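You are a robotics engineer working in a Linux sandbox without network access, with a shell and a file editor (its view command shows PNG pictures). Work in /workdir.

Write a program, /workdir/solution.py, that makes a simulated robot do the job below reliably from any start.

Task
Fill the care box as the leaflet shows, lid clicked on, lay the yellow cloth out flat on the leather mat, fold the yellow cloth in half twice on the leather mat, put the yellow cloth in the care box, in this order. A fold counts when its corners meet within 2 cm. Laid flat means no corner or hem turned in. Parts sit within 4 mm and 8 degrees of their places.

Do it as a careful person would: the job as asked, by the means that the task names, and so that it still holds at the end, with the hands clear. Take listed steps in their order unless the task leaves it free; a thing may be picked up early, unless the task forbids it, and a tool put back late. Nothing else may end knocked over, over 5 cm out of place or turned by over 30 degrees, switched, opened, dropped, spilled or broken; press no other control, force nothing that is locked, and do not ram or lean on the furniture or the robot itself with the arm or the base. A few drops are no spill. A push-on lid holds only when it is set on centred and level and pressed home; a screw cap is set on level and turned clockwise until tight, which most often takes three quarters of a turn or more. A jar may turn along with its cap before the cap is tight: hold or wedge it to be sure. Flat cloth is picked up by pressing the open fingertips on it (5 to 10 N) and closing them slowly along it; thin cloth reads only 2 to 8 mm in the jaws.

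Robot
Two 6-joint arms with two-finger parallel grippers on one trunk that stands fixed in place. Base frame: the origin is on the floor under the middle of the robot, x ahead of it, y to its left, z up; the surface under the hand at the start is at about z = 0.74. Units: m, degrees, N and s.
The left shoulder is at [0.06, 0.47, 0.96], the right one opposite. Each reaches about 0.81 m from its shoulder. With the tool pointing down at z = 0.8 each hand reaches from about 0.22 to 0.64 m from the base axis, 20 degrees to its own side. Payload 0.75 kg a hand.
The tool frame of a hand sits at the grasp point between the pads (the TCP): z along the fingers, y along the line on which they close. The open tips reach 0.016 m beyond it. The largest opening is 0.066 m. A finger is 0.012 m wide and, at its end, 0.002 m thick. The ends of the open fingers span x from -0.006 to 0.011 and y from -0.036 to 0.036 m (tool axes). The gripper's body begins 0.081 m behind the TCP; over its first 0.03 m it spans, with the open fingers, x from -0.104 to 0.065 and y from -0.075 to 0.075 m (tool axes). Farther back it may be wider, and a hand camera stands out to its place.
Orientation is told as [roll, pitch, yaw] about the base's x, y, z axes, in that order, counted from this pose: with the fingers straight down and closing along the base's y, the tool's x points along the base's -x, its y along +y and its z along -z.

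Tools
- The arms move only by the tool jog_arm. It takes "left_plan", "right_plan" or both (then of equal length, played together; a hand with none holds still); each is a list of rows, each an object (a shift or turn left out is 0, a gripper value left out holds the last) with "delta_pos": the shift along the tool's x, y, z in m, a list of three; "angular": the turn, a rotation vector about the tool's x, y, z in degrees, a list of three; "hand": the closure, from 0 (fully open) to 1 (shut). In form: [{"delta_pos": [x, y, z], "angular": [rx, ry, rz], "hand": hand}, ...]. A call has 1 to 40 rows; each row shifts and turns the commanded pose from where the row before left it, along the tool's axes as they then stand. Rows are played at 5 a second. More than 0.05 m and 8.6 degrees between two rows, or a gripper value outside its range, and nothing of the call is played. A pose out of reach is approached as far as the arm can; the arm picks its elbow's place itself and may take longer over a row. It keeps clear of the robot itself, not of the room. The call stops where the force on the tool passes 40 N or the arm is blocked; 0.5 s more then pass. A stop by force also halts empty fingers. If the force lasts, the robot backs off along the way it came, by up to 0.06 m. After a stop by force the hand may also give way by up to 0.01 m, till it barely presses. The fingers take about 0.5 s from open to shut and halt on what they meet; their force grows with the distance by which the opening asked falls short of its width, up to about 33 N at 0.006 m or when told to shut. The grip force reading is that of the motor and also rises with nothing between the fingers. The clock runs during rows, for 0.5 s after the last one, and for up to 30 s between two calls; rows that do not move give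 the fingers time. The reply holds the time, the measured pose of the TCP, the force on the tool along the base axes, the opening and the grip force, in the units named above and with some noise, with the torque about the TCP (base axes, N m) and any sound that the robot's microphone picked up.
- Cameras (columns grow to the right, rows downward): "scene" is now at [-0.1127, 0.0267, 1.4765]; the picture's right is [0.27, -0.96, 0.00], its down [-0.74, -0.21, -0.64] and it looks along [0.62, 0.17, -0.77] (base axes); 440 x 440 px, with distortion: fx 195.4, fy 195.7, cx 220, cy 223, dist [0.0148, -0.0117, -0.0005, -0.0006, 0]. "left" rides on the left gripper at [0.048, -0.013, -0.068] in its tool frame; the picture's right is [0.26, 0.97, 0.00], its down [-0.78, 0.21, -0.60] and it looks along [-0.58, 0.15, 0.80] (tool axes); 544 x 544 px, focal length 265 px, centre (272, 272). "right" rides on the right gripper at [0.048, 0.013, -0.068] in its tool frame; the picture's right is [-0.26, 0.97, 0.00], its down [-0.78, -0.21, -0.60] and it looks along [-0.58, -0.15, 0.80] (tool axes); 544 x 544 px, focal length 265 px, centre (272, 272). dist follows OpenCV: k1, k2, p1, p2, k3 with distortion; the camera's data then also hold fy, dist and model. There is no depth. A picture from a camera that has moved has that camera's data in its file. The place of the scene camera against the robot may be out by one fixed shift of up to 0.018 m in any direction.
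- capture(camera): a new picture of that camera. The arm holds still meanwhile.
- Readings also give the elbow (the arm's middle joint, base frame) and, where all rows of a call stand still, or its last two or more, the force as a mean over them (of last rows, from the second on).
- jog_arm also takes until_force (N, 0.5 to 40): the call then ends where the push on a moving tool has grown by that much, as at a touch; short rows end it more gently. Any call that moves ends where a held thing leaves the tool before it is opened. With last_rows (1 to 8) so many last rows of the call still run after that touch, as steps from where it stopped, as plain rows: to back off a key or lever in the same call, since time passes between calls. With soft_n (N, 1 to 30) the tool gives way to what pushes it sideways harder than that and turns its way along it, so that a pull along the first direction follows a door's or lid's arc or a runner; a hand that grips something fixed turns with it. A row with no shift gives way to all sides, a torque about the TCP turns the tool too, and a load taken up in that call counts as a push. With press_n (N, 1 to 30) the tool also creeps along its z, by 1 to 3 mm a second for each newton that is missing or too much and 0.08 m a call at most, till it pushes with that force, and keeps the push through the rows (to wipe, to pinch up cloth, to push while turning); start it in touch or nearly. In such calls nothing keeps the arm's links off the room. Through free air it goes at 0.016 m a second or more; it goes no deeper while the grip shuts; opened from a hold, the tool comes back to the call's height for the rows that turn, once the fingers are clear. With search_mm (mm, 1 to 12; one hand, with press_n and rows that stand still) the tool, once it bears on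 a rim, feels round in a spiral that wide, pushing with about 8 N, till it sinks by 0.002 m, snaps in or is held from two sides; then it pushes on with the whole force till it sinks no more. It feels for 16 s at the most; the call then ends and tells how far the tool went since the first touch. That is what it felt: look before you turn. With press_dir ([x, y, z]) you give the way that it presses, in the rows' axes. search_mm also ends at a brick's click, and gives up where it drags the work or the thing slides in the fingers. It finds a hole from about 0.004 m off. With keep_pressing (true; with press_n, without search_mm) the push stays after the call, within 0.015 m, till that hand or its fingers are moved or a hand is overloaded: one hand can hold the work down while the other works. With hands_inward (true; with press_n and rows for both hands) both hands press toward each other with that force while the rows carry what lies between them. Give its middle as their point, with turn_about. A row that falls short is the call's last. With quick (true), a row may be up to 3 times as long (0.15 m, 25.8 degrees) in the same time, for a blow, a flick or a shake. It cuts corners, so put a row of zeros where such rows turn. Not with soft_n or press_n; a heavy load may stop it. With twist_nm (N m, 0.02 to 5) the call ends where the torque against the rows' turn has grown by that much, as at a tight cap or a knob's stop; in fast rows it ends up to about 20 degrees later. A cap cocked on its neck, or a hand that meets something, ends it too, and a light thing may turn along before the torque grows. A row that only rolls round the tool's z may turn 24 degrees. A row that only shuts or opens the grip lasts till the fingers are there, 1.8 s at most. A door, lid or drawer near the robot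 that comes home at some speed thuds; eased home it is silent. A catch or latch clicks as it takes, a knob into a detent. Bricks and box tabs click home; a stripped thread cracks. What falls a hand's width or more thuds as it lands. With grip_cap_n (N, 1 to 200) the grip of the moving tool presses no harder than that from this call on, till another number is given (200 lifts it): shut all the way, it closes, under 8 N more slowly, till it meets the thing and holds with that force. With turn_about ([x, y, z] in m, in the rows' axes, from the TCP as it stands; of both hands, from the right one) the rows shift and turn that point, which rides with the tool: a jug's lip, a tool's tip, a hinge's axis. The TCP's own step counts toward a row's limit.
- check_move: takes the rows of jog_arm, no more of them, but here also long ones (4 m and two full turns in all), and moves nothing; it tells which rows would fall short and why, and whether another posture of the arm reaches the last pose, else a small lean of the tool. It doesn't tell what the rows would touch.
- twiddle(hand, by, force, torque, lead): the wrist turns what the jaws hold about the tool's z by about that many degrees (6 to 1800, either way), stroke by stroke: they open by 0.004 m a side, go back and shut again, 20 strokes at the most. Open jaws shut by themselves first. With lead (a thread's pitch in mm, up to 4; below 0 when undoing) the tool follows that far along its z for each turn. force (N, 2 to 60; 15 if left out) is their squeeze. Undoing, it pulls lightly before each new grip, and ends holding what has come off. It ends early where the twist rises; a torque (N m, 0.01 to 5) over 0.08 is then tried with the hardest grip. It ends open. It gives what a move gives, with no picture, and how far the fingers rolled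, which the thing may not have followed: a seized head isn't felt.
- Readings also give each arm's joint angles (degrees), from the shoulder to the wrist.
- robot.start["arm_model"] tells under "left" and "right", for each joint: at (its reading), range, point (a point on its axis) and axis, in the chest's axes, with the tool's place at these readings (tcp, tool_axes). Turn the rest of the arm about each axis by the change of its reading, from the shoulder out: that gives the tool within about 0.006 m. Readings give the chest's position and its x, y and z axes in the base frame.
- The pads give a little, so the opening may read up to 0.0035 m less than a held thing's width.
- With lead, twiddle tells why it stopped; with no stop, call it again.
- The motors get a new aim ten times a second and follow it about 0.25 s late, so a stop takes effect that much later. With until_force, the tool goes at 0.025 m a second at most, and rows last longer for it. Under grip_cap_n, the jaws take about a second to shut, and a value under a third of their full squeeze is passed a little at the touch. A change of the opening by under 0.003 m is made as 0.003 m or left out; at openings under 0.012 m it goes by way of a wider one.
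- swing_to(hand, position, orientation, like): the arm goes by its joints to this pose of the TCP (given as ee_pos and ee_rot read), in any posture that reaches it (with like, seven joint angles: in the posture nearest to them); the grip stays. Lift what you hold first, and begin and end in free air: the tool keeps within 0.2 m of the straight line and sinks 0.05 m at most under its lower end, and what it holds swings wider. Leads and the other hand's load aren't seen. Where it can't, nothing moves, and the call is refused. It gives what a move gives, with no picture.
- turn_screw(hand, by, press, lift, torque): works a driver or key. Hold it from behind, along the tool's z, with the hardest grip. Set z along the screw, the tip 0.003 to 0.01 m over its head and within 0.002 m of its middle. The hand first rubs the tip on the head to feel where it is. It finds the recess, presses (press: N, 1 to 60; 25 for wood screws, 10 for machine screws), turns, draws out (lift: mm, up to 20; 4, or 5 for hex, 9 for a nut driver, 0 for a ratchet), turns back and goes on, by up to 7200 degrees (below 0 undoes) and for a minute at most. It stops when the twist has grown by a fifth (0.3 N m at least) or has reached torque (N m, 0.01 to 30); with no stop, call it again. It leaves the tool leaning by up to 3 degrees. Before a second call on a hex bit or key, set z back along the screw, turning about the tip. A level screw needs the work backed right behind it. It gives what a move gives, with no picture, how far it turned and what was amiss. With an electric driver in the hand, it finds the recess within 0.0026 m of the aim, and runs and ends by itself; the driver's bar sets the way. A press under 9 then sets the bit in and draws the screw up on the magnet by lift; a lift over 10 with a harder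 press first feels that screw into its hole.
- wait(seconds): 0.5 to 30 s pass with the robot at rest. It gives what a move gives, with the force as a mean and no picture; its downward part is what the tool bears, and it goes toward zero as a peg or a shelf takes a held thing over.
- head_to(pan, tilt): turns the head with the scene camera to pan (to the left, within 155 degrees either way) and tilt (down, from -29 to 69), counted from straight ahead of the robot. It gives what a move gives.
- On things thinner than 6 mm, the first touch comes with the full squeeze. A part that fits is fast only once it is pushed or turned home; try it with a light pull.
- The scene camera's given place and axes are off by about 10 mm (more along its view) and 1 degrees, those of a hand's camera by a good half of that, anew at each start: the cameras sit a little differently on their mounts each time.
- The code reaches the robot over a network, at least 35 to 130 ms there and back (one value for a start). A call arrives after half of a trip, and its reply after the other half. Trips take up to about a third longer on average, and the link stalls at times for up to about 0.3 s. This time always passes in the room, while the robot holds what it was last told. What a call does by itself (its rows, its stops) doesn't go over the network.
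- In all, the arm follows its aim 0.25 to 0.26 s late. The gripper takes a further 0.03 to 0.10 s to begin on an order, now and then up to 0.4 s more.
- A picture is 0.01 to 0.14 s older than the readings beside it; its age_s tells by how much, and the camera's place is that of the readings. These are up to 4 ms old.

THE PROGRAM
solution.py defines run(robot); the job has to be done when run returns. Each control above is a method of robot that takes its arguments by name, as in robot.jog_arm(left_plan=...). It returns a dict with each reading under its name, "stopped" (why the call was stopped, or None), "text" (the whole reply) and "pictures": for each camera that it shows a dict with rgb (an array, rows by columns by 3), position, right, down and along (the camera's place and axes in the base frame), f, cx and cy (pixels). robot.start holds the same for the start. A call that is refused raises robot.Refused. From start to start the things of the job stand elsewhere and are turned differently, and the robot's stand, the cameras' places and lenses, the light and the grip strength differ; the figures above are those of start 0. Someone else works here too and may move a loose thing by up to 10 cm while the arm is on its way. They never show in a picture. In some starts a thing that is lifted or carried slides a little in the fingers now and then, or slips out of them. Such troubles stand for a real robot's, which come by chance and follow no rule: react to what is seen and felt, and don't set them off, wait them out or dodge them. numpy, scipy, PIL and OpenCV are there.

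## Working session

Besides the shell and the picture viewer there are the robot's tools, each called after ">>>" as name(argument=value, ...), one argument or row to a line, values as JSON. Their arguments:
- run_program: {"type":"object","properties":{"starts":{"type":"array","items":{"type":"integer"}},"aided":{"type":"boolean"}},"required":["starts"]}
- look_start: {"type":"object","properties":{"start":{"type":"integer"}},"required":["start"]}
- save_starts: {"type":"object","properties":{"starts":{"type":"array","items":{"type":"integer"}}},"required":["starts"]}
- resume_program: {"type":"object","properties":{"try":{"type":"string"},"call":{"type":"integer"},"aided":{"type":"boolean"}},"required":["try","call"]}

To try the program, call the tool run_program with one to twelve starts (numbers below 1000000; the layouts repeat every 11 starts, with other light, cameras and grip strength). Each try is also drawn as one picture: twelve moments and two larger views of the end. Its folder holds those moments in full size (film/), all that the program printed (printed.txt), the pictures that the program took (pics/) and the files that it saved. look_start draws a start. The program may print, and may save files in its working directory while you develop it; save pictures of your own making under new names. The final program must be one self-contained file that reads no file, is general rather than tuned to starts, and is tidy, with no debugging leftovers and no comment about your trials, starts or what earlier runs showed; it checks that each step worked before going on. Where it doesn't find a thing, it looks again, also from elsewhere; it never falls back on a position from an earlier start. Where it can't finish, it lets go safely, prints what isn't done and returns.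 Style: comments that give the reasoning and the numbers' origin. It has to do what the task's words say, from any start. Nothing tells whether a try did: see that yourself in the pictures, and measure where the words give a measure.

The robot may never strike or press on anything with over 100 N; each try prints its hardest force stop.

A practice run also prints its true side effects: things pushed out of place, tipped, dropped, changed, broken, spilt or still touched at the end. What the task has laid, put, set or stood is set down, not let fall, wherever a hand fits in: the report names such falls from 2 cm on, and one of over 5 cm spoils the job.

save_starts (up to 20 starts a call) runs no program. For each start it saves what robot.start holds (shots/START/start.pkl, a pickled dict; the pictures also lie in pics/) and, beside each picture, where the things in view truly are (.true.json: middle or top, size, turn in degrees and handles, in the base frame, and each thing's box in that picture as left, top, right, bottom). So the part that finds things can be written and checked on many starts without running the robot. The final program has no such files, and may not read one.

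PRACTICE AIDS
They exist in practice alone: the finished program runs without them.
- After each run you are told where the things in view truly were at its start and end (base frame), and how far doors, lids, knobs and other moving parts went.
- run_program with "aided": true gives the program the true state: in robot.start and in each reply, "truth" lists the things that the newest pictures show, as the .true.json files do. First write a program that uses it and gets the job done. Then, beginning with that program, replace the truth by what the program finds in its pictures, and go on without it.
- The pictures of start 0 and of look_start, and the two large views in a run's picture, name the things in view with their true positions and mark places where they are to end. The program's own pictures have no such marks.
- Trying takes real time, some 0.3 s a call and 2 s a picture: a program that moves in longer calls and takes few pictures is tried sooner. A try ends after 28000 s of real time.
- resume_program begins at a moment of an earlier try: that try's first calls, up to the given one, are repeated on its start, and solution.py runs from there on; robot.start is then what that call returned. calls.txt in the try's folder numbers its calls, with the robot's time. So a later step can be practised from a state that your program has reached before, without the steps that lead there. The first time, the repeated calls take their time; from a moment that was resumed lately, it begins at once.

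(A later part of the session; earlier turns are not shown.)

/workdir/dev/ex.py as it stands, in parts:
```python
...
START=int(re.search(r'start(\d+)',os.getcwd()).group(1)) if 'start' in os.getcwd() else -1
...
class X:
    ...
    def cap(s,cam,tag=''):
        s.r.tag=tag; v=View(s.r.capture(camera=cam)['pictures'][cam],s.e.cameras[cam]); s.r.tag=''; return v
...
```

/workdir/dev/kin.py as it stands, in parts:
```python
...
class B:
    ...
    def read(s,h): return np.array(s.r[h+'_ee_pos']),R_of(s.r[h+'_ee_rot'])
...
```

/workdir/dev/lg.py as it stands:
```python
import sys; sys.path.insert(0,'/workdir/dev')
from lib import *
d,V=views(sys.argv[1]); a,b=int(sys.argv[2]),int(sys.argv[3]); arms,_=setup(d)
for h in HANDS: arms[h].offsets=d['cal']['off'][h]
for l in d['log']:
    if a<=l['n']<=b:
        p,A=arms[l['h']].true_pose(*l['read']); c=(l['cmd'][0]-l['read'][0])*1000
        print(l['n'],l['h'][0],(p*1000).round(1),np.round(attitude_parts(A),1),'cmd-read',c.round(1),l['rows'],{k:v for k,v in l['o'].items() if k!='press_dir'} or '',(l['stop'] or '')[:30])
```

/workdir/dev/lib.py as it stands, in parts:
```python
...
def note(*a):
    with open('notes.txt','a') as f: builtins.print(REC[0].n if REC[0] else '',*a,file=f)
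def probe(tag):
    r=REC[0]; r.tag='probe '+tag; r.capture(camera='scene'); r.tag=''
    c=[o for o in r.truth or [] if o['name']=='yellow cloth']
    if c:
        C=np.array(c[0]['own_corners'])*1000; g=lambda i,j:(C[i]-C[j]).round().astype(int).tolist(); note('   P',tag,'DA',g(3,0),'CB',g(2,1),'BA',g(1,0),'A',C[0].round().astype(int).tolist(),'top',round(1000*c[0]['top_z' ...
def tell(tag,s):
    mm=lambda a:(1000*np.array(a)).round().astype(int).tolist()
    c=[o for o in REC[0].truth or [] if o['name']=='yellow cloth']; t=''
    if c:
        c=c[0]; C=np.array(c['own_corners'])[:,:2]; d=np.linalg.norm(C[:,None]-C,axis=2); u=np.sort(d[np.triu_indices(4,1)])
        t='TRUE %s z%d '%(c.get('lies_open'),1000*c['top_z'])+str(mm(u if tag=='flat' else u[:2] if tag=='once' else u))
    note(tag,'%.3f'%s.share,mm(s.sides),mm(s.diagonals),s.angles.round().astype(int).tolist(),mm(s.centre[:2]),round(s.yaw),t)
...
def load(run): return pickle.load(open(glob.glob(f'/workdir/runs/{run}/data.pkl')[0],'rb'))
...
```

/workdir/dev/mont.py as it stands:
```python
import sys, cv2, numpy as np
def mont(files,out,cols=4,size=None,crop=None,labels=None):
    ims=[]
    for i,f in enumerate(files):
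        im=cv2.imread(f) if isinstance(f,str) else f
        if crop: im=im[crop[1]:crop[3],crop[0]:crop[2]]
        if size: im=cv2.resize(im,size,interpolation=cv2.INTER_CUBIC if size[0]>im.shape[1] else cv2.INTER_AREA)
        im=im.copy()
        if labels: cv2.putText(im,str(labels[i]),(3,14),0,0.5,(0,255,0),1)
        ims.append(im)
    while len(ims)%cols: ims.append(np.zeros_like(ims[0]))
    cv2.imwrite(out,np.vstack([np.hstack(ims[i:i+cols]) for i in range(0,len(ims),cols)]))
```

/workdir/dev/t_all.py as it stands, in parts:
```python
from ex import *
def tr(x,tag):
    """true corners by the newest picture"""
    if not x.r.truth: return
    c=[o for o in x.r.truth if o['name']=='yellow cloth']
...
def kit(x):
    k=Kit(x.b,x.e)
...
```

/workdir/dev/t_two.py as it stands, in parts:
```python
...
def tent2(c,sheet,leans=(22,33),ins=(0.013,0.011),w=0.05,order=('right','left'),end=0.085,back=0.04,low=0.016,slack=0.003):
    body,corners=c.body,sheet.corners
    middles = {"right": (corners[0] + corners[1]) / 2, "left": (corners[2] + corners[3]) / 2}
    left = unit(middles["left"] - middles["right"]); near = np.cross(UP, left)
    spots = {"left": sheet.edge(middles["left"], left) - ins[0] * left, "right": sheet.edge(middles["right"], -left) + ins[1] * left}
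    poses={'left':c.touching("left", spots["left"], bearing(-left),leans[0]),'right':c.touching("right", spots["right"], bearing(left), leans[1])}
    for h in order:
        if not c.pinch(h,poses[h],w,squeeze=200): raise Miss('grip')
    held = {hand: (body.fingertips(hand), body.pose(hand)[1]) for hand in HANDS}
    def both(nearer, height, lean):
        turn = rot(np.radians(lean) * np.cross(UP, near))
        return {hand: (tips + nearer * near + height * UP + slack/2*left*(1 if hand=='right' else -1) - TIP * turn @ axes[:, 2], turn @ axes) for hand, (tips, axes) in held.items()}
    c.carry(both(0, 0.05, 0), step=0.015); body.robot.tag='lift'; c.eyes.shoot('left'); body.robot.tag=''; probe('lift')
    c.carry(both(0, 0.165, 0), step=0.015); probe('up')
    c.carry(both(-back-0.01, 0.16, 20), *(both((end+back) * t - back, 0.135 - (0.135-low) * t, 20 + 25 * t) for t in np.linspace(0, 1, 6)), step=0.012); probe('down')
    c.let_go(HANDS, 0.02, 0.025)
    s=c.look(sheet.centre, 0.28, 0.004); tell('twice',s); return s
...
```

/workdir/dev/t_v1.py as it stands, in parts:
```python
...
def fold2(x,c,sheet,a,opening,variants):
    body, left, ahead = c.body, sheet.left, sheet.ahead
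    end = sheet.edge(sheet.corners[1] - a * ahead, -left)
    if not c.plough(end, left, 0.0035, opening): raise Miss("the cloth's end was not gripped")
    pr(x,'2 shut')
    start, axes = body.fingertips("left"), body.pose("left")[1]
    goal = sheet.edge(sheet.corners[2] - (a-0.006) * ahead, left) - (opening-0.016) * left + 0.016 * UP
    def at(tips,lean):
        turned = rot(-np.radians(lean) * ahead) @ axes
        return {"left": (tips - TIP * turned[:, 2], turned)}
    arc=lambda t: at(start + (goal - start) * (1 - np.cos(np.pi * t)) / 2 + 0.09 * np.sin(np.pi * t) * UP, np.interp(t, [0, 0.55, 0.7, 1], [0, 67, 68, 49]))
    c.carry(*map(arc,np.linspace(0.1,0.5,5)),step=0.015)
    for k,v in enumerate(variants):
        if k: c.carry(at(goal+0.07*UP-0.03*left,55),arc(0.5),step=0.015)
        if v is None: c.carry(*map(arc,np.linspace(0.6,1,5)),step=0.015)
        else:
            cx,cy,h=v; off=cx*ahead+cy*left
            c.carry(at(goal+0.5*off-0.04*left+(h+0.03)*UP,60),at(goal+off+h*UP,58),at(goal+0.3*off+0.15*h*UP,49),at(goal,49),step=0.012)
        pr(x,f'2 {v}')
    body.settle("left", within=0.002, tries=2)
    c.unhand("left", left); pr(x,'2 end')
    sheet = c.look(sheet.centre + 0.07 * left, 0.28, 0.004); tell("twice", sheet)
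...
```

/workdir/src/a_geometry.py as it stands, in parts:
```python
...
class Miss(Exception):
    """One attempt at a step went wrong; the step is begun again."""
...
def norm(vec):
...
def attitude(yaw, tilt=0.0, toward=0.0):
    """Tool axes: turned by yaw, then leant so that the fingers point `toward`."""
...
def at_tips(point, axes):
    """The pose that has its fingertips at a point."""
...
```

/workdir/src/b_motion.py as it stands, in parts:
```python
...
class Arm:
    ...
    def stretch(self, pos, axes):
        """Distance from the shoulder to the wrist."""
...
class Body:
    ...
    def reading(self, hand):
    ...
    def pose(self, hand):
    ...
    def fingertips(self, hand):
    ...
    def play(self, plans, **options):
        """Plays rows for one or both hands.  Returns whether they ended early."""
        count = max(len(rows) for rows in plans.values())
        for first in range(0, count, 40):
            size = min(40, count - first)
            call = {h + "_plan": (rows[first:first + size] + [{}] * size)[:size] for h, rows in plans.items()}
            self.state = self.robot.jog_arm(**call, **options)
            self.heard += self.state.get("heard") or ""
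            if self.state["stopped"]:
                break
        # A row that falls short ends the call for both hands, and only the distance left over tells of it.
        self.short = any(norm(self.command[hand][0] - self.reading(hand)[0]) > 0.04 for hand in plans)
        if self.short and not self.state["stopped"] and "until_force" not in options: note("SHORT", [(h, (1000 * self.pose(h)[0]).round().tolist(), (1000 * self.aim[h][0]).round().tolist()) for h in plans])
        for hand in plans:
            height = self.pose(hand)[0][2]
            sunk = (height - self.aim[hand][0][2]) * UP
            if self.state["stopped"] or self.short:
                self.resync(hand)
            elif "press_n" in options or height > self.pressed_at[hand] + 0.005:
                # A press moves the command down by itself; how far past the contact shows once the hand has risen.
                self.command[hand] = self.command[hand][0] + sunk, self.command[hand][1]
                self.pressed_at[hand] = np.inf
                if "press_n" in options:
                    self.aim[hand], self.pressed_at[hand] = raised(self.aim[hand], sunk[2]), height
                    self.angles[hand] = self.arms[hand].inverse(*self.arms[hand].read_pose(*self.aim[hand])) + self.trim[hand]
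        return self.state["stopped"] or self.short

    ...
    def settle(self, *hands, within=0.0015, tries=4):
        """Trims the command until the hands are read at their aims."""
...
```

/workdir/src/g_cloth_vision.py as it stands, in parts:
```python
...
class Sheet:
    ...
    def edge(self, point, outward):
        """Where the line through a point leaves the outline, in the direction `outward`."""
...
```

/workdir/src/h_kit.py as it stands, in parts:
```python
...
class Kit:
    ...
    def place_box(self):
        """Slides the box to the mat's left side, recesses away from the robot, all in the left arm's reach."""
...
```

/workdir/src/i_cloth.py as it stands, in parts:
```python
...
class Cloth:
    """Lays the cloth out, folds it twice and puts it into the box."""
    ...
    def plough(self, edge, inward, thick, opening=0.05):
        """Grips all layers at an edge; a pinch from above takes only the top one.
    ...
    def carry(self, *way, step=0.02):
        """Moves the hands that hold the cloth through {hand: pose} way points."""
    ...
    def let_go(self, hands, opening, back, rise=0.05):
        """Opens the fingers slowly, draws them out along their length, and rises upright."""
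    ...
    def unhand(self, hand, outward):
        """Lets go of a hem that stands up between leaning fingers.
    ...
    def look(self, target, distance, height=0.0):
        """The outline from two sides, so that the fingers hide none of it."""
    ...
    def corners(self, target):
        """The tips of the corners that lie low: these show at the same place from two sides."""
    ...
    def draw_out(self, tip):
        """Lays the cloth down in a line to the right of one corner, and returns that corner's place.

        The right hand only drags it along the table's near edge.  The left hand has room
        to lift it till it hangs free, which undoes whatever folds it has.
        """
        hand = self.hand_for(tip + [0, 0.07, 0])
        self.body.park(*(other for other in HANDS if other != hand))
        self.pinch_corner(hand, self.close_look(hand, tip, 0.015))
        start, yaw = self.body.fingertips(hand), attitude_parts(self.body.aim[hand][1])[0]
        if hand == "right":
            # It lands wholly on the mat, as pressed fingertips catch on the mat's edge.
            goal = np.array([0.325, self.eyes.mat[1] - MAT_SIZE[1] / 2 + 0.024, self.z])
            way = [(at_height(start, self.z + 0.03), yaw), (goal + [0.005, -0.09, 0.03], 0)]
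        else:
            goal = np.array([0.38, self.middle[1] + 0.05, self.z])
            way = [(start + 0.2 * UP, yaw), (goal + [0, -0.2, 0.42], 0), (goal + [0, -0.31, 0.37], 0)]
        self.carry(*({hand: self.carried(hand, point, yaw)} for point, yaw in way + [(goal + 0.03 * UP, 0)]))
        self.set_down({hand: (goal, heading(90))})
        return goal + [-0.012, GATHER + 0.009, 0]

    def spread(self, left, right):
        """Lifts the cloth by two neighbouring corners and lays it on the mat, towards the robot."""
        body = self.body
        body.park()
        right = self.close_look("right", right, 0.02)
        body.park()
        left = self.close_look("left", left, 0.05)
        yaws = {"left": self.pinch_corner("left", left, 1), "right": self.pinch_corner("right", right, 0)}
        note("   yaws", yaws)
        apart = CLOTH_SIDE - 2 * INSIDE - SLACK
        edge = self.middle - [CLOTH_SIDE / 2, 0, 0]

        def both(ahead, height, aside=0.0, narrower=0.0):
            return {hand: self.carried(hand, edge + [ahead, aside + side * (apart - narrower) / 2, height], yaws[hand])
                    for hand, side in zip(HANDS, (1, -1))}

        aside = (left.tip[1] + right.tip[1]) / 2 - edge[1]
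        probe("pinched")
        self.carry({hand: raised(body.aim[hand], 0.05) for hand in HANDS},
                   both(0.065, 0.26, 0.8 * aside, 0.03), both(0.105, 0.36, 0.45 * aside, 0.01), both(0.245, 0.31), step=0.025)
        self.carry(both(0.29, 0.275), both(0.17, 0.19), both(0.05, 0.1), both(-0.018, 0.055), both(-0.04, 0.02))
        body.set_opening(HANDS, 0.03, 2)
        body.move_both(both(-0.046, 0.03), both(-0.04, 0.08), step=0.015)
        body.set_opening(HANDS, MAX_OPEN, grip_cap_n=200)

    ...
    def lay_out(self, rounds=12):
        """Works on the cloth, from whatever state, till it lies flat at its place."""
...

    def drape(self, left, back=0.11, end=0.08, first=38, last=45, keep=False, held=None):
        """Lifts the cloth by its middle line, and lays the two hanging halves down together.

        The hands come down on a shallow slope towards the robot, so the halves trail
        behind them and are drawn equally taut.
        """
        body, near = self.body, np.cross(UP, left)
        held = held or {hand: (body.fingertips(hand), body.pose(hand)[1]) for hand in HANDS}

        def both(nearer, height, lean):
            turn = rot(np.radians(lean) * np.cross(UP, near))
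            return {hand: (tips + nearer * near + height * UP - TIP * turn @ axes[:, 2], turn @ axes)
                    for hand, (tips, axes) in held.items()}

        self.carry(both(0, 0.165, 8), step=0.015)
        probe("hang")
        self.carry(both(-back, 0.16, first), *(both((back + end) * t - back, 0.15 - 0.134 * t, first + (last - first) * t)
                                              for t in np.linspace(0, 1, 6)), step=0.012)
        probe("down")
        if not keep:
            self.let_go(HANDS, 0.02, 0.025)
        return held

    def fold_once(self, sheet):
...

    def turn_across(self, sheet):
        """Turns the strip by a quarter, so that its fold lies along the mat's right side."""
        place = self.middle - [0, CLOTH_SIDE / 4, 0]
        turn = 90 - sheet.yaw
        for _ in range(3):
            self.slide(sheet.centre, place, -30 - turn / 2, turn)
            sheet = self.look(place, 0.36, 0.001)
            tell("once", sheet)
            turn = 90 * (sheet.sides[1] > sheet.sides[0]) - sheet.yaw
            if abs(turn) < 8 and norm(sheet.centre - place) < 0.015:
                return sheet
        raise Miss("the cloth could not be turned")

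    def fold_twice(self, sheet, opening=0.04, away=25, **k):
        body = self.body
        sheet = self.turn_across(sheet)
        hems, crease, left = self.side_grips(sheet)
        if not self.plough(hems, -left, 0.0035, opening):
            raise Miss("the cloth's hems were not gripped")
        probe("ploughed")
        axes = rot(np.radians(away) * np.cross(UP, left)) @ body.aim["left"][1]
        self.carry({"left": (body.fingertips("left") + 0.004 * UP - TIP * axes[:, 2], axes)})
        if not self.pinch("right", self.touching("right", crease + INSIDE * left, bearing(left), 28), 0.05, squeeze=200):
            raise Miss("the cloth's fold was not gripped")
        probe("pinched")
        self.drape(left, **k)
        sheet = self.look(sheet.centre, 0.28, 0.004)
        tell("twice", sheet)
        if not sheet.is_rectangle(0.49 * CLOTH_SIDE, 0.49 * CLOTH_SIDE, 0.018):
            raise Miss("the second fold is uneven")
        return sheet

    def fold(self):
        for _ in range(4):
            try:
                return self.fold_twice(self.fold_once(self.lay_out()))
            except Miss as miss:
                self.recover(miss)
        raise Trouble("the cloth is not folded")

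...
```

```bash
cd /workdir; cat dev/ex.py; cat src/a_geometry.py src/g_cloth_vision.py
```

```text
"""dev harness: Body+Eyes with logging, and state kept for resume_program"""
import sys; sys.path.insert(0,'/workdir/dev')
from lib import *
import lib,os,re,traceback
START=int(re.search(r'start(\d+)',os.getcwd()).group(1)) if 'start' in os.getcwd() else -1
class Rec:
    def __init__(s,robot): s.r=robot; s.start=robot.start; s.Refused=robot.Refused; s.pics=[]; s.state=robot.start; s.truth=None; s.tag=''; s.n=0; s.last={}
    def capture(s,camera):
        r=s.r.capture(camera=camera); s.n+=1; pic=r['pictures'][camera]; pic['cam']=camera; pic['tag']=s.tag or ' '.join(f.name for f in traceback.extract_stack()[-5:-2] if f.name not in('go','run','shoot'))[-22:]; pic['n']=s.n
        pic['state']={k:v for k,v in s.state.items() if k not in('pictures','truth','text')}
        pic['truth']=s.truth=r.get('truth'); s.pics.append(pic); return r
    def __getattr__(s,k):
        f=getattr(s.r,k)
        def g(**a):
            s.n+=1; s.state=f(**a)
            if s.state.get('stopped') and 'until_force' not in a and 'search_mm' not in a: note('STOP',s.n,s.state['stopped'].split(';')[0][8:90])
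            odd=[l for l in s.state.get('text','').split('\n') if l and not l.startswith(('left','right','chest','head','time','heard','stopped','stops so far'))and 'stops so far' not in l]
            if odd and not s.state.get('stopped'): note('TEXT',odd,[k for k in s.state if not k.startswith(('left','right','chest','head','t','pic','stopped'))])
            if s.state.get('heard'): note('HEARD',s.n,s.state['heard'])
            return s.state
        return g
def calstate(e): return dict(off={h:e.body.arms[h].offsets for h in HANDS},cams={n:(c.error,c.grey,getattr(c,'mount',None)) for n,c in e.cameras.items()},fingers={n:c.fingers for n,c in e.cameras.items()},mat=e.mat,box=e.box)
def restore(c,arms,cams):
    for h in HANDS: arms[h].offsets=c['off'][h]
    for n,(a,b,m) in c['cams'].items(): cams[n].error=a; cams[n].grey=b; cams[n].mount=m
    for n,f in c.get('fingers',{}).items(): cams[n].fingers=f
class LBody(Body):
    def play(s,plans,**o):
        before={h:s.reading(h) for h in plans}; cmd={h:s.command[h] for h in plans}
        r=Body.play(s,plans,**o)
        s.__dict__.setdefault('log',[]).extend(dict(h=h,n=s.robot.n,cmd=cmd[h],before=before[h],read=s.reading(h),o=o,stop=r,rows=len(plans[h])) for h in plans)
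        return r
    def settle(s,*hands,**k):
        n=s.robot.n; m0=[s.aim[h][0]-s.pose(h)[0] for h in hands]; Body.settle(s,*hands,**k)
        s.__dict__.setdefault('slog',[]).extend((h,s.robot.n-n,m,s.aim[h][0]-s.pose(h)[0],k) for h,m in zip(hands,m0))
class X:
    def __init__(s,robot,survey=False):
        s0=pickle.load(open('/workdir/shots/0/start.pkl','rb'))
        if len(robot.start.get('pictures',{}))<3:
            st=dict(robot.start)
            if 'left_ee_pos' not in st: st=dict(robot.wait(seconds=0.5))
            st['arm_model']=s0['arm_model']; st['pictures']=s0['pictures']; robot.start=st
        s.r=REC[0]=Rec(robot); lib.print=note; s.b=LBody(s.r); s.e=Eyes(s.b); f=f'/workdir/dev/cal/{START}.pkl'
        if os.path.exists(f) and not survey:
            c=pickle.load(open(f,'rb')); restore(c,s.b.arms,s.e.cameras); s.e.mat=c['mat']; s.e.box=c['box']
            for h in HANDS: s.b.resync(h)
            s.b.park() if robot.start['time']==0 else 0
            if robot.start['time']==0: s.b.state=s.r.head_to(pan=12,tilt=53)
        else:
            s.e.survey(); pickle.dump(calstate(s.e),open(f,"wb"))
    def cap(s,cam,tag=''):
        s.r.tag=tag; v=View(s.r.capture(camera=cam)['pictures'][cam],s.e.cameras[cam]); s.r.tag=''; return v
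    def T(s,name): return T(s.r.truth,name)
    def cloth(s,tag=''):
        s.cap('scene',tag); c=s.T('yellow cloth'); C=np.array(c['own_corners'])
        print(s.r.n,tag,'cloth',(C*1000).round().astype(int).tolist(),c.get('lies_open'),c.get('top_z'),{k:v for k,v in c.items() if k not in('own_corners','lies_open','top_z','name','corners','box','centre')} or '')
        s.off=s.e.mat[:3]-np.array([0.455,0.195+0.05*(START%11==8),0.742]); return C+s.off[:C.shape[1]]
    def st(s,h,tag=''):
        S=s.b.state; print(s.r.n,tag,h,'t',S['time'],'tip',s.b.fingertips(h),'F',S[h+'_wrist_force'],'w',S[h+'_width'],S[h+'_finger_force'],{k:v for k,v in S.items() if not k.startswith(('left','right','chest','head','t','pic','stopped'))} or '')
    def save(s): pickle.dump({'pics':s.r.pics,'start':s.r.start,'cal':calstate(s.e),'log':s.b.__dict__.get('log'),'slog':s.b.__dict__.get('slog')},open('data.pkl','wb'))
    def P(s,h,tip,yaw,least=0,R=None,level=False):
        tip=np.array(tip,float); R=s.b.arms[h].leaning(tip,yaw,level,least) if R is None else R; return tip-TIP*R[:,2],R
def main(go,**k):
    def run(robot):
        x=X(robot,**k)
        try: go(x)
        except Exception as e: note(traceback.format_exc()); print(repr(e))
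        finally: x.save()
    return run
def pinch(x,h,p,yaw,w=0.036,zt=0.741,press=6,n=6,cap=False,R=None,least=0,roll=0,sweep=0,soft=None,tag='',gcap=200,wend=0.0):
    b=x.b; A=b.arms[h]; A.REACH=0.575; pos,R=x.P(h,at_height(p,zt),yaw,R=R,level=True,least=least); del A.REACH
    R=R@rot([np.radians(roll-sweep),0,0]); cx=0.004-0.0045*np.clip(R[2,0]/0.15,-1,1); pos=at_height(p,zt)-TIP*R[:,2]-cx*R[:,0]
    b.travel(h,pos+0.03*UP,R,opening=w); b.move(h,(pos+0.012*UP,R),step=0.02); b.settle(h,within=0.001,tries=3)
    b.move(h,(pos+0.001*UP,R),step=0.01)
    o=dict(press_n=press,press_dir=(R.T@-UP).tolist())
    if soft: o['soft_n']=soft
    b.play({h:[{}]*5},**o)
    a=b.pose(h)[1]; t0=b.fingertips(h)+cx*a[:,0]; F=b.state[h+'_wrist_force'][2]
    if cap==True: x.cap(h,'pressed')
    o.pop('soft_n',0); w0=b.width(h)
    rows=[{'hand':float(1-(wend+(w0-wend)*(1-k/n))/MAX_OPEN)} for k in range(1,n+1)]; o['grip_cap_n']=gcap
    if sweep:
        for r in rows[:n*2//3]: r['angular']=[2*sweep/(n*2//3),0,0]
        o['turn_about']=[0,0,TIP]
    if b.play({h:rows},**o): b.play({h:[rows[-1],{}]},**o)
    a2=b.pose(h)[1]
    print(x.r.n,tag,h[0],'tilt %.0f roll %.1f>%.1f'%(attitude_parts(R)[1],-np.degrees(a[2,1]),-np.degrees(a2[2,1])),(1000*(t0-at_height(p,zt))).round().astype(int),'F',F,'W',b.width(h),b.state[h+'_finger_force'])
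    if cap: x.cap(h,tag or 'closed')
    return 0.0007<b.width(h)<0.025
def tipdir(x,view,c,z=0.742,r=0.03):
    """dev: direction in which the corner at c points, from the cloth mask"""
    a=np.arange(0,360,3.); P=at_height(c,z)+r*np.stack([heading(t) for t in a]); m=sample(view.mask('cloth'),view.project(P))
    v=(m[:,None]*np.stack([heading(t) for t in a])).sum(0); return bearing(-v),m.mean()*360
def pickyaw(x,h,p,d):
    out=x.b.arms[h].outward(p); return min((d+180,d),key=lambda y:abs(wrap(y-out))-(40 if y==d+180 else 0))
def release(x,hands,w=0.03,up=0.05):
    b=x.b; b.set_opening(hands,w,3)
    b.play({h:b.rows(h,b.line(h,b.aim[h],(b.aim[h][0]+up*UP,b.aim[h][1]),0.015)) for h in hands})

def getcorner(x,h,c,dist=0.22):
    v=x.e.look(h,at_height(c,0.742),dist); cs=seen_corners(v,Area.around(c,0.12,0.0007),0.742)
    k=min(cs,key=lambda k:norm((k.tip-at_height(c,0.742))[:2])); print('corner',k.tip,[round(bearing(a)) for a in k.hems],np.round(k.lengths,3)); return k
def hempinch(x,h,k,i,w=0.05,along=None,inn=0.012,**o):
    p=k.tip+(along or w/2+0.009)*k.hems[i]+inn*k.hems[1-i]; yaw=bearing(k.hems[i])+90; out=x.b.arms[h].outward(p)
    yaw=out+wrap(yaw-out,180); return pinch(x,h,p,yaw,w=w,**o)
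def two(x,xx,z,yc,d,yl=0,yr=0): return {'left':x.P('left',[xx,yc+d/2,z],yl),'right':x.P('right',[xx,yc-d/2,z],yr)}

def mk(C,i):
    """corner object from true corners"""
    t=at_height(C[i],0.743); return Corner(t,[unit(at_height(C[(i+d)%4]-C[i],0)) for d in(1,-1)],[.3,.3])
def top(x,tag,c=(0.41,0.19),dist=0.42):
    x.b.park('right'); x.r.tag=tag; v=x.e.look('left',at_height(c,0.74),dist,yaw=0,tilt=-8); x.r.tag=''; return v
def slide(x,h,p0,p1,zt=0.744,press=4,w=0.0,yaw=None,tag=''):
    b=x.b; A=b.arms[h]; A.REACH=0.57; p0=at_height(p0,zt); p1=at_height(p1,zt)
    yaw=A.outward(p0) if yaw is None else yaw
    far=max((p0,p1),key=lambda p:norm((p-A.shoulder)[:2])); R=A.leaning(far,yaw,w>0); del A.REACH
    cx=0.004-0.0045*np.clip(R[2,0]/0.15,-1,1); pos=p0-TIP*R[:,2]-cx*R[:,0]
    b.travel(h,pos+0.03*UP,R,opening=w); b.move(h,(pos+0.008*UP,R),step=0.02); b.settle(h,within=0.002,tries=2); b.move(h,(pos+0.001*UP,R),step=0.01)
    o=dict(press_n=press,press_dir=(R.T@-UP).tolist()); n=int(np.ceil(norm(p1-p0)/0.006))
    b.play({h:[{}]*3+[{'delta_pos':(R.T@(p1-p0)/n).tolist()}]*n},**o)
    t=b.fingertips(h)+cx*R[:,0]; print(x.r.n,tag,'slide miss',(1000*(t-p1)).round(),b.state[h+'_wrist_force'])
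    b.shift(h,0.03*UP,step=0.015)
def nextjob():
    f='/workdir/dev/queue.txt'; L=[l for l in open(f).read().split('\n') if l.strip()]
    open(f,'w').write('\n'.join(L[1:])); print('JOB',L[0]); return eval('dict(%s)'%L[0])
def laydown(x,hands,v,theta,L=0.135,end=0.012,drag=0.0,log=True,top=0.165,back=0,th0=0):
    """hands hold a crest; lift, then lay down moving along v"""
    b=x.b; p0={h:(b.fingertips(h),b.pose(h)[1]) for h in hands}; ax=np.cross(UP,v)
    def at(d,z,th=0):
        g={}
        for h in hands:
            R=rot(np.radians(th)*ax)@p0[h][1]; g[h]=(p0[h][0]+(d-back*(z!=top or d!=0))*v+z*UP-TIP*R[:,2],R)
        return g
    def go(*way,step):
        if len(hands)==2: b.move_both(*way,step=step)
        else: b.move(hands[0],*[w[hands[0]] for w in way],step=step)
    go(at(0,top),step=0.015)
    if log: x.cloth('up')
    go(at(1e-6,top-0.005,th0),*[at(0.01+(L+drag-0.01)*t,L+(end-L)*t,th0+(theta-th0)*t) for t in np.linspace(0,1,6)],step=0.012)
    print('lag',[((b.aim[h][0]-b.pose(h)[0])*1000).round().tolist() for h in hands],[b.width(h) for h in hands])
    if log: x.cloth('down')
def letgo(x,hands,w=0.02,back=0.04):
    b=x.b; b.set_opening(hands,w,3)
    b.play({h:b.rows(h,b.line(h,b.aim[h],(b.aim[h][0]-back*b.aim[h][1][:,2],b.aim[h][1]),0.012)) for h in hands})
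def gaps(C,pairs): print('gaps',[((C[i]-C[j])[:2]*1000).round().astype(int).tolist() for i,j in pairs])
def scoop(x,h,p,d,lean=45,w=0.025,run=0.035,before=0.012,press=5,zt=0.742,flip=False,cap=True,close=True,step=0.004,spin=0,tag=''):
    """lower finger slides on the mat along d, starting `before` ahead of edge point p"""
    b=x.b; d=unit(at_height(d,0)); out=b.arms[h].outward(p); yaw=out+wrap(bearing(d)+90-out,180)+180*flip
    R=attitude(yaw+spin,lean,bearing(d)); s=-np.sign(R[2,1])
    off=np.array([0.004,s*(w/2+0.002),TIP]); pos=at_height(p,zt)-before*d-R@off
    b.travel(h,pos+0.02*UP,R,opening=w); b.move(h,(pos+0.008*UP,R),step=0.02); b.settle(h,within=0.002,tries=2); b.move(h,(pos+0.001*UP,R),step=0.01)
    o=dict(press_n=press,press_dir=(R.T@-UP).tolist()); n=int(np.ceil(run/step))
    b.play({h:[{}]*3+[{'delta_pos':(R.T@d*run/n).tolist()}]*n},**o)
    a,A=b.pose(h); print('scoop',tag,((a+A@off-at_height(p,zt))*1000).round(),b.state[h+'_wrist_force'])
    if cap: x.cap(h,tag)
    if not close: return
    n=4; b.play({h:[{'hand':float(1-w*(1-k/n)/MAX_OPEN),'delta_pos':[0,s*w/2/n*0.9,0]} for k in range(1,n+1)]+[{}]}); print('W',b.width(h)); b.resync(h)

def quiet(x):
    x.cap('scene','q'); return np.array(x.T('yellow cloth')['own_corners'])+x.e.mat[:3]-np.array([0.455,0.195+0.05*(START%11==8),0.742])
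def edgegrip(x,h,p,d,w=0.044,gap=0.004,pin=0.0,press=8,zt=0.743,roll=1.5,gcap=5,n=6,flip=False,lean=0,cap=True,tag=''):
    """outer finger on the mat `gap` outside edge point p, inner finger on the cloth; d points inward"""
    b=x.b; A=b.arms[h]; d=unit(at_height(d,0)); out=A.outward(p); yaw=out+wrap(bearing(d)+90-out,180)+180*flip
    c=at_height(p,zt)+(w/2-gap)*d; A.REACH=0.575; R=A.leaning(c,yaw,True,lean); del A.REACH
    R=rot(np.radians(-roll)*np.cross(UP,d))@R; cx=0.004-0.0045*np.clip(R[2,0]/0.15,-1,1); pos=c-TIP*R[:,2]-cx*R[:,0]
    b.travel(h,pos+0.03*UP,R,opening=w); b.move(h,(pos+0.012*UP,R),step=0.02); b.settle(h,within=0.001,tries=3); b.move(h,(pos+0.001*UP,R),step=0.01)
    o=dict(press_n=press,press_dir=(R.T@-UP).tolist()); b.play({h:[{}]*5},**o); t0=b.fingertips(h)+cx*R[:,0]
    if cap: x.cap(h,'pressed')
    w0=b.width(h); rows=[{'hand':float(1-w0*(1-k/n)/MAX_OPEN),'delta_pos':(R.T@d*pin*w/2/n).tolist()} for k in range(1,n+1)]; o['grip_cap_n']=gcap
    if b.play({h:rows+[{}]},**o): b.play({h:[{'hand':1.0},{}]},**o)
    print(x.r.n,tag,h[0],'tilt %.0f'%attitude_parts(R)[1],(1000*(t0-c)).round(),'moved',(1000*(b.fingertips(h)+cx*R[:,0]-t0)@d).round(),'W',b.width(h),b.state[h+'_finger_force'])
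    if cap: x.cap(h,'closed')
    return 0.0007<b.width(h)<0.025
def carry(x,h,p1,R1,height,n=10,step=0.015):
    b=x.b; p0,R0=b.fingertips(h),b.pose(h)[1]; way=[]; rv=rot_vec(R1@R0.T)
    for t in np.linspace(0,1,n+1)[1:]:
        R=rot(rv*t)@R0; p=p0+(p1-p0)*(1-np.cos(np.pi*t))/2+height*np.sin(np.pi*t)*UP; way.append((p-TIP*R[:,2],R))
    return way
def spin(x,h,c0,c1,yaw0,by,w=0.066,press=4,zt=0.75):
    b=x.b; R=attitude(yaw0); pos=at_height(c0,zt)+TIP*UP-0.004*R[:,0]
    b.travel(h,pos+0.03*UP,R,opening=w); b.move(h,(pos+0.008*UP,R),step=0.02); b.settle(h,within=0.002,tries=2); b.move(h,(pos,R),step=0.01)
    n=int(np.ceil(max(abs(by)/6,norm(np.subtract(c1,c0)[:2])/0.006))); rows=[{}]*3; d=at_height(np.subtract(c1,c0),0)/n
    for k in range(n): rows.append({'delta_pos':(attitude(yaw0+by*k/n).T@d).tolist(),'angular':[0,0,-by/n]})
    b.play({h:rows},press_n=press); print('spin',b.fingertips(h),np.round(attitude_parts(b.pose(h)[1])),b.state[h+'_wrist_force'])
    b.shift(h,0.04*UP,step=0.015)
import copy
import itertools

import cv2
import numpy as np
from scipy import ndimage
from scipy.optimize import least_squares
from scipy.spatial.transform import Rotation

# ----------------------------------------------------------------------------
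# Geometry helpers.  Lengths are metres, angles degrees unless a name says rad.
# ----------------------------------------------------------------------------
UP = np.array([0.0, 0.0, 1.0])
FINGERS_DOWN = np.diag([-1.0, 1.0, -1.0])      # tool axes at roll, pitch, yaw = 0
HANDS = ("left", "right")
TIP = 0.016                                    # fingertips beyond the TCP
PAD = np.array([0.004, 0.0, TIP])              # the middle between the fingertips, in tool axes
MAX_OPEN = 0.066


class Trouble(Exception):
    """A step cannot be finished."""


class Miss(Exception):
    """One attempt at a step went wrong; the step is begun again."""


def rot(vec_rad):
    """Rotation matrix of a rotation vector."""
    x, y, z = vec_rad
    angle = np.sqrt(x * x + y * y + z * z)
    if angle < 1e-12:
        return np.eye(3)
    k = np.array([[0, -z, y], [z, 0, -x], [-y, x, 0]]) / angle
    return np.eye(3) + np.sin(angle) * k + (1 - np.cos(angle)) * k @ k


def rot_vec(matrix):
    return Rotation.from_matrix(matrix).as_rotvec()


def about_z(deg):
    c, s = np.cos(np.radians(deg)), np.sin(np.radians(deg))
    return np.array([[c, -s, 0], [s, c, 0], [0, 0, 1.0]])


def about_y(deg):
    c, s = np.cos(np.radians(deg)), np.sin(np.radians(deg))
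    return np.array([[c, 0, s], [0, 1.0, 0], [-s, 0, c]])


def heading(deg):
    """Level unit vector."""
    return about_z(deg)[:, 0]


def bearing(vec):
    return np.degrees(np.arctan2(vec[1], vec[0]))


def wrap(deg, period=360.0):
    return (deg + period / 2) % period - period / 2


def norm(vec):
    return float(np.linalg.norm(vec))


def unit(vec):
    return np.asarray(vec, float) / max(norm(vec), 1e-12)


def at_height(point, z):
    return np.array([point[0], point[1], z])


def attitude(yaw, tilt=0.0, toward=0.0):
    """Tool axes: turned by yaw, then leant so that the fingers point `toward`."""
    return about_z(toward) @ about_y(-tilt) @ about_z(yaw - toward) @ FINGERS_DOWN


def attitude_parts(axes):
    """The inverse of attitude()."""
    tilt = np.degrees(np.arccos(np.clip(-axes[2, 2], -1, 1)))
    toward = bearing(axes[:, 2])
    upright = about_z(toward) @ about_y(tilt) @ about_z(-toward) @ axes
    return bearing(-upright[:, 0]), tilt, toward


def at_tips(point, axes):
    """The pose that has its fingertips at a point."""
    return np.asarray(point, float) - axes @ PAD, axes


def raised(pose, by):
    return pose[0] + by * UP, pose[1]


# ----------------------------------------------------------------------------
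# Seeing the cloth
# ----------------------------------------------------------------------------
CLOTH_SIDE = 0.298
CORNER_WAYS = np.array([[-1, -1, 0], [1, -1, 0], [1, 1, 0], [-1, 1, 0]])     # near right, far right, far left, near left


class Corner:
    """A corner of the cloth: its tip and the directions of its two hems, anticlockwise."""

    def __init__(self, tip, hems, lengths):
        self.tip, self.hems, self.lengths = tip, hems, lengths
        self.inward = unit(hems[0] + hems[1])


def outlines(mask, area):
    """The outlines of a mask's patches, anticlockwise, a point to the millimetre."""
    found = []
    for contour in cv2.findContours(np.uint8(mask > 0.5), cv2.RETR_EXTERNAL, cv2.CHAIN_APPROX_NONE)[0]:
        if cv2.contourArea(contour) * area.cell ** 2 > 0.03 ** 2:
            cols, rows = contour[::-1, 0].T
            points = ndimage.gaussian_filter1d(area.place(rows, cols), 1.0, axis=0, mode="wrap")
            run = np.r_[0, np.cumsum(np.linalg.norm(np.diff(points, axis=0), axis=1))]
            along = np.arange(0, run[-1], 0.001)
            points = np.stack([np.interp(along, run, points[:, i]) for i in (0, 1)], 1)
            found.append(points if cv2.contourArea(np.float32(points), oriented=True) > 0 else points[::-1])
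    return found


def cross(a, b):
    return a[..., 0] * b[..., 1] - a[..., 1] * b[..., 0]


def inner_angles(points, arm):
    """The angle at each point of an outline, between the points `arm` millimetres before and after it."""
    ahead, behind = np.roll(points, -arm, 0) - points, np.roll(points, arm, 0) - points
    return np.degrees(np.arctan2(cross(ahead, behind), (ahead * behind).sum(1))) % 360


def seen_corners(view, area, z):
    """Sharp, roughly square corners with straight sides in the cloth's outline."""
    corners = []
    hidden = view.flatten(view.mask("dark") * (1 - view.mask("cloth")) - 1, area, z) > -0.5
    hidden = cv2.dilate(cv2.morphologyEx(np.uint8(hidden), cv2.MORPH_OPEN, np.ones((7, 7))), np.ones((7, 7)))
    for points in outlines(view.flatten(view.mask("cloth"), area, z), area):
        seen = area.look_up(hidden, points) == 0
        angle = inner_angles(points, 14)
        for i in np.flatnonzero((angle == ndimage.minimum_filter1d(angle, 21, mode="wrap")) & (angle < 125)):
            if not seen[np.arange(i - 16, i + 17) % len(points)].all():
                continue
            lines, lengths = [], []
            for way in (1, -1):
                side = points[(i + way * np.arange(3, 150)) % len(points)]
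                middle = side[:20].mean(0)
                along = np.linalg.svd(side[:20] - middle)[2][0]
                along *= np.sign(along @ (middle - points[i]))
                astray = abs(cross(along, side - middle)) > 0.001 + 0.00012 * np.arange(len(side))
                lengths.append(0.003 + 0.001 * np.argmax(np.r_[astray, True]))
                lines.append((middle, along))
            (p, a), (q, b) = lines
            if min(lengths) > 0.018 and 55 < np.degrees(np.arctan2(cross(a, b), a @ b)) < 120:
                tip = p + a * cross(q - p, b) / cross(a, b)
                if norm(tip - points[i]) < 0.004:
                    corners.append(Corner(at_height(tip, z), [at_height(a, 0), at_height(b, 0)], lengths))
    return corners


class Sheet:
    """The cloth's outline from above, taken as a quadrilateral."""

    def __init__(self, views, area, z):
        weights = [cv2.erode(view.shows(area, z), np.ones((9, 9))) for view in views]
        mask = sum(w * view.flatten(view.mask("cloth"), area, z) for w, view in zip(weights, views))
        patches = outlines(cv2.GaussianBlur(mask / (sum(weights) + 1e-6), (0, 0), 1.0), area)
        if not patches:
            raise Miss("the cloth is not to be seen")
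        flat = np.float32(max(patches, key=len))
        self.outline = np.c_[flat, np.full(len(flat), z)]
        moments = cv2.moments(flat * 1000)
        self.share = moments["m00"] / (1000 * CLOTH_SIDE) ** 2          # of the whole cloth's area
        self.centre = np.array([moments["m10"] / moments["m00"] / 1000, moments["m01"] / moments["m00"] / 1000, z])
        self.yaw = wrap(cv2.minAreaRect(flat * 1000)[2], 90)
        self.ahead, self.left = heading(self.yaw), heading(self.yaw + 90)
        farthest = (self.outline @ about_z(self.yaw) @ CORNER_WAYS.T).argmax(0)
        self.corners, self.angles = self.outline[farthest], inner_angles(flat, 25)[farthest]
        self.sides = np.linalg.norm(np.roll(self.corners, -1, 0) - self.corners, axis=1)
        self.diagonals = np.linalg.norm(self.corners[:2] - self.corners[2:], axis=1)

    def is_rectangle(self, depth, width, within):
        return (abs(self.sides - [depth, width, depth, width]).max() < within
                and abs(self.diagonals - np.hypot(depth, width)).max() < 1.2 * within)

    def edge(self, point, outward):
        """Where the line through a point leaves the outline, in the direction `outward`."""
        near = self.outline[abs(cross(outward, self.outline - point)) < 0.006]
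        beyond = (near - point) @ outward
        if not len(near):
            raise Miss("the cloth is out of shape")
        return at_height(point, self.centre[2]) + outward * np.median(beyond[beyond > beyond.max() - 0.01])
```

```bash
cd /workdir; python3 - <<'E'
import re
s=open('src/i_cloth.py').read(); v2=open('dev/i_cloth_v2.txt').read()
open('dev/i_cloth_v3.txt','w').write(s)
a=s.index('    def turn_across'); b=s.index('    def fold(self)')
s=s[:a]+v2[v2.index('    def fold_twice'):v2.index('    def fold(self)')]+s[b:]
s=s.replace("def drape(self, left, back=0.11, end=0.08, first=38, last=45, keep=False, held=None):","def drape(self, left, back=0.11, end=0.08, first=38, last=45):")
s=s.replace("held = held or {hand","held = {hand").replace('''        probe("hang")
''','').replace('''        probe("down")
        if not keep:
            self.let_go(HANDS, 0.02, 0.025)
        return held
''','''        self.let_go(HANDS, 0.02, 0.025)
''').replace('''        probe("pinched")
        self.carry({hand: raised''','''        self.carry({hand: raised''')
open('src/i_cloth.py','w').write(s)
s=open('src/b_motion.py').read()
s=s.replace('''        self.short = any(norm(self.command[hand][0] - self.reading(hand)[0]) > 0.04 for hand in plans)
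''','''        # The height is not known while a press has moved the command.
        self.short = any(norm((self.command[hand][0] - self.reading(hand)[0])
                              * [1, 1, "press_n" not in options and self.pressed_at[hand] == np.inf]) > 0.04 for hand in plans)
''')
open('src/b_motion.py','w').write(s)
s=open('dev/lg.py').read().replace("(l['stop'] or '')[:30]","str(l['stop'] or '')[:30]"); open('dev/lg.py','w').write(s)
E
cat runs/104_start8/notes.txt | cut -c1-220 | head -40; cat runs/102_start8/notes.txt | cut -c1-200 | grep -n -A14 "KIT DONE"
```

```text
33 rough [ 0.394 -0.101  0.748] 0.22
42    seen [([490.0, -172.0], [130, -140], [0.148, 0.105]), ([432.0, 14.0], [151, -122], [0.038, 0.056]), ([322.0, -96.0], [-79, 26], [0.06, 0.048]), ([490.0, -173.0], [130, -142], [0.142, 0.087]), ([322.0, -97.0], [-79,
50    pinch right [0.9 1.6 0.1] 0
51 STOP 51 in row 6 (right hand): the held thing left the tool
52    width 0.002
56 SHORT [('right', [317.0, 92.0, 780.0], [311.0, 92.0, 775.0])]
58    set down [[15.0, -10.0, 0.0, 763]]
61 SHORT [('right', [426.0, -436.0, 1050.0], [330.0, -420.0, 1080.0])]
63 rough [0.341 0.013 0.748] 0.27
72    seen [([278.0, -113.0], [23, 110], [0.076, 0.074]), ([354.0, 130.0], [-142, -48], [0.053, 0.071]), ([278.0, -114.0], [22, 109], [0.075, 0.075]), ([437.0, 101.0], [-155, -70], [0.069, 0.066]), ([342.0, 129.0], [-121
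90    pinch left [ 0.2 -1.   1.3] 0
91    width 0.0029
95 STOP 95 in row 1 (right hand): the force on the tool passed its limit at 40 N (the reading
97    pinch right [ 2.8  8.7 23.7] 0
98    width 0.0
98 a corner of the cloth was not gripped; trying again
99 SHORT [('left', [349.0, 96.0, 763.0], [352.0, 83.0, 789.0])]
101 STOP 101 in row 4 (left hand): the force on the tool passed its limit at 40 N (the readings
106 rough [0.336 0.025 0.748] 0.29
115    seen [([260.0, -98.0], [15, 104], [0.075, 0.072]), ([449.0, 95.0], [-170, -87], [0.07, 0.069]), ([446.0, 104.0], [-160, -84], [0.073, 0.071]), ([260.0, -99.0], [16, 104], [0.079, 0.071]), ([450.0, 44.0], [103, -13
124    pinch right [ 0.2 -0.1 -0.4] 0
125    width 0.002
132 TEXT ['the right wrist leant on something, up to 8 N'] ['stops so far']
132 SHORT [('right', [304.0, 103.0, 789.0], [311.0, 80.0, 755.0])]
132 the cloth slipped; trying again
133 TEXT ['the right wrist leant on something, up to 5 N'] ['stops so far']
137 Traceback (most recent call last):
  File "/workdir/dev/ex.py", line 66, in run
    try: go(x)
         ~~^^^
  File "/workdir/dev/t_v2.py", line 4, in go
    Kit(x.b,x.e).place_box(); s=c.lay_out(3); s=c.fold_once(s)
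                                ~~~~~~~~~^^^
  File "/workdir/src/i_cloth.py", line 294, in lay_out
    raise Trouble("the cloth does not lie flat")
lib.Trouble: the cloth does not lie flat

19:296 KIT DONE
20-297 rough [ 0.394 -0.1    0.748] 0.22
21-306    seen [([490.0, -172.0], [131, -141], [0.142, 0.077]), ([433.0, 14.0], [153, -123], [0.077, 0.056]), ([322.0, -96.0], [-80, 25], [0.06, 0.049]), ([434.0, -219.0], [46, 131], [0.093, 0.034]), ([4
22-315    pinch right [2.9 2.3 0.1] 0
23-316    width 0.002
24-320 STOP 320 in row 11 (right hand): the force on the tool passed its limit at 40 N (the readin
25-321    set down [[3.0, -1.0, 0.0, 751]]
26-325 rough [ 0.343 -0.024  0.748] 0.27
27-334    seen [([311.0, -156.0], [40, 130], [0.072, 0.08]), ([340.0, 80.0], [-111, -16], [0.064, 0.029]), ([311.0, -156.0], [41, 130], [0.073, 0.079]), ([415.0, 87.0], [-155, -51], [0.07, 0.064]), ([311
28-348 a corner of the cloth was lost from sight; trying again
29-353 rough [ 0.343 -0.024  0.748] 0.27
30-362    seen [([311.0, -156.0], [39, 129], [0.07, 0.089]), ([413.0, 83.0], [-158, -57], [0.061, 0.043]), ([340.0, 81.0], [-111, -16], [0.064, 0.029]), ([311.0, -156.0], [41, 130], [0.077, 0.079]), ([41
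31-372    pinch right [ 2.7  0.9 -0. ] 0
32-373    width 0.0023
33-379    set down [[8.0, -2.0, 0.0, 748]]
```

```bash
cd /workdir; python3 - <<'E'
s=open('src/i_cloth.py').read()
s=s.replace('''            # It lands wholly on the mat, as pressed fingertips catch on the mat's edge.
            goal = np.array([0.325, self.eyes.mat[1] - MAT_SIZE[1] / 2 + 0.024, self.z])
''','''            # Pressed fingertips catch on the mat's edge: they land wholly on it or, if that is too far, beside it.
            goal = np.array([0.325, self.eyes.mat[1] - MAT_SIZE[1] / 2 + 0.024, self.z])
            if self.body.arms[hand].stretch(*at_tips(goal, attitude(0))) > Arm.REACH + 0.005:
                goal[1] -= 0.08
''')
open('src/i_cloth.py','w').write(s)
E
cat > dev/t_v2.py <<'E'
from t_all import *
def fold2(x,c,sheet,a,short,opening=0.05,H=0.09,leans=(67,68,49)):
    body, left, ahead = c.body, sheet.left, sheet.ahead
    end = sheet.edge(sheet.corners[1] - a * ahead, -left)
    if not c.plough(end, left, 0.0035, opening): raise Miss("the cloth's end was not gripped")
    probe('shut')
    start, axes = body.fingertips("left"), body.pose("left")[1]
    goal = sheet.edge(sheet.corners[2] - (a-short) * ahead, left) - (opening-0.016) * left + 0.016 * UP
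    def at(tips,lean):
        turned = rot(-np.radians(lean) * ahead) @ axes
        return {"left": (tips - TIP * turned[:, 2], turned)}
    arc=lambda t: at(start + (goal - start) * (1 - np.cos(np.pi * t)) / 2 + H * np.sin(np.pi * t) * UP, np.interp(t, [0, 0.55, 0.7, 1], (0,)+leans))
    c.carry(*map(arc,np.linspace(0.1,0.7,7)),step=0.015); probe('mid'); x.cap('left','mid')
    c.carry(*map(arc,np.linspace(0.8,1,3)),step=0.015)
    body.settle("left", within=0.002, tries=2); probe('down'); x.cap('left','down')
    c.unhand("left", left); probe('end')
    sheet = c.look(sheet.centre + 0.07 * left, 0.28, 0.004); tell("twice", sheet)
def go(x):
    c=Cloth(x.b,x.e); i=START if START<11 else 11
    Kit(x.b,x.e).place_box(); s=c.lay_out(3); s=c.fold_once(s)
    J=[dict(a=0.095,short=0.012),dict(a=0.075,short=0.02)][i%2]; note(J)
    fold2(x,c,s,**J)
E
python3 -c "
import sys; sys.path.insert(0,'dev')
from lib import *
st=pickle.load(open('shots/0/start.pkl','rb')); A=Arm('right',st)
for y in (0.0365,0.045,0.05,0.0865): print(y,A.stretch(*at_tips([0.325,y,0.743],attitude(0))))
"; ls dev/cal; cat solution.py
```

```text
0.0365 0.5735017436765123
0.045 0.5810223747843106
0.05 0.5854587944509844
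0.0865 0.6181053712758043
0.pkl
1.pkl
10.pkl
15.pkl
2.pkl
3.pkl
4.pkl
5.pkl
6.pkl
7.pkl
8.pkl
9.pkl
import sys; sys.path.insert(0,'/workdir/dev')
from t_v2 import *
run=main(go)
```

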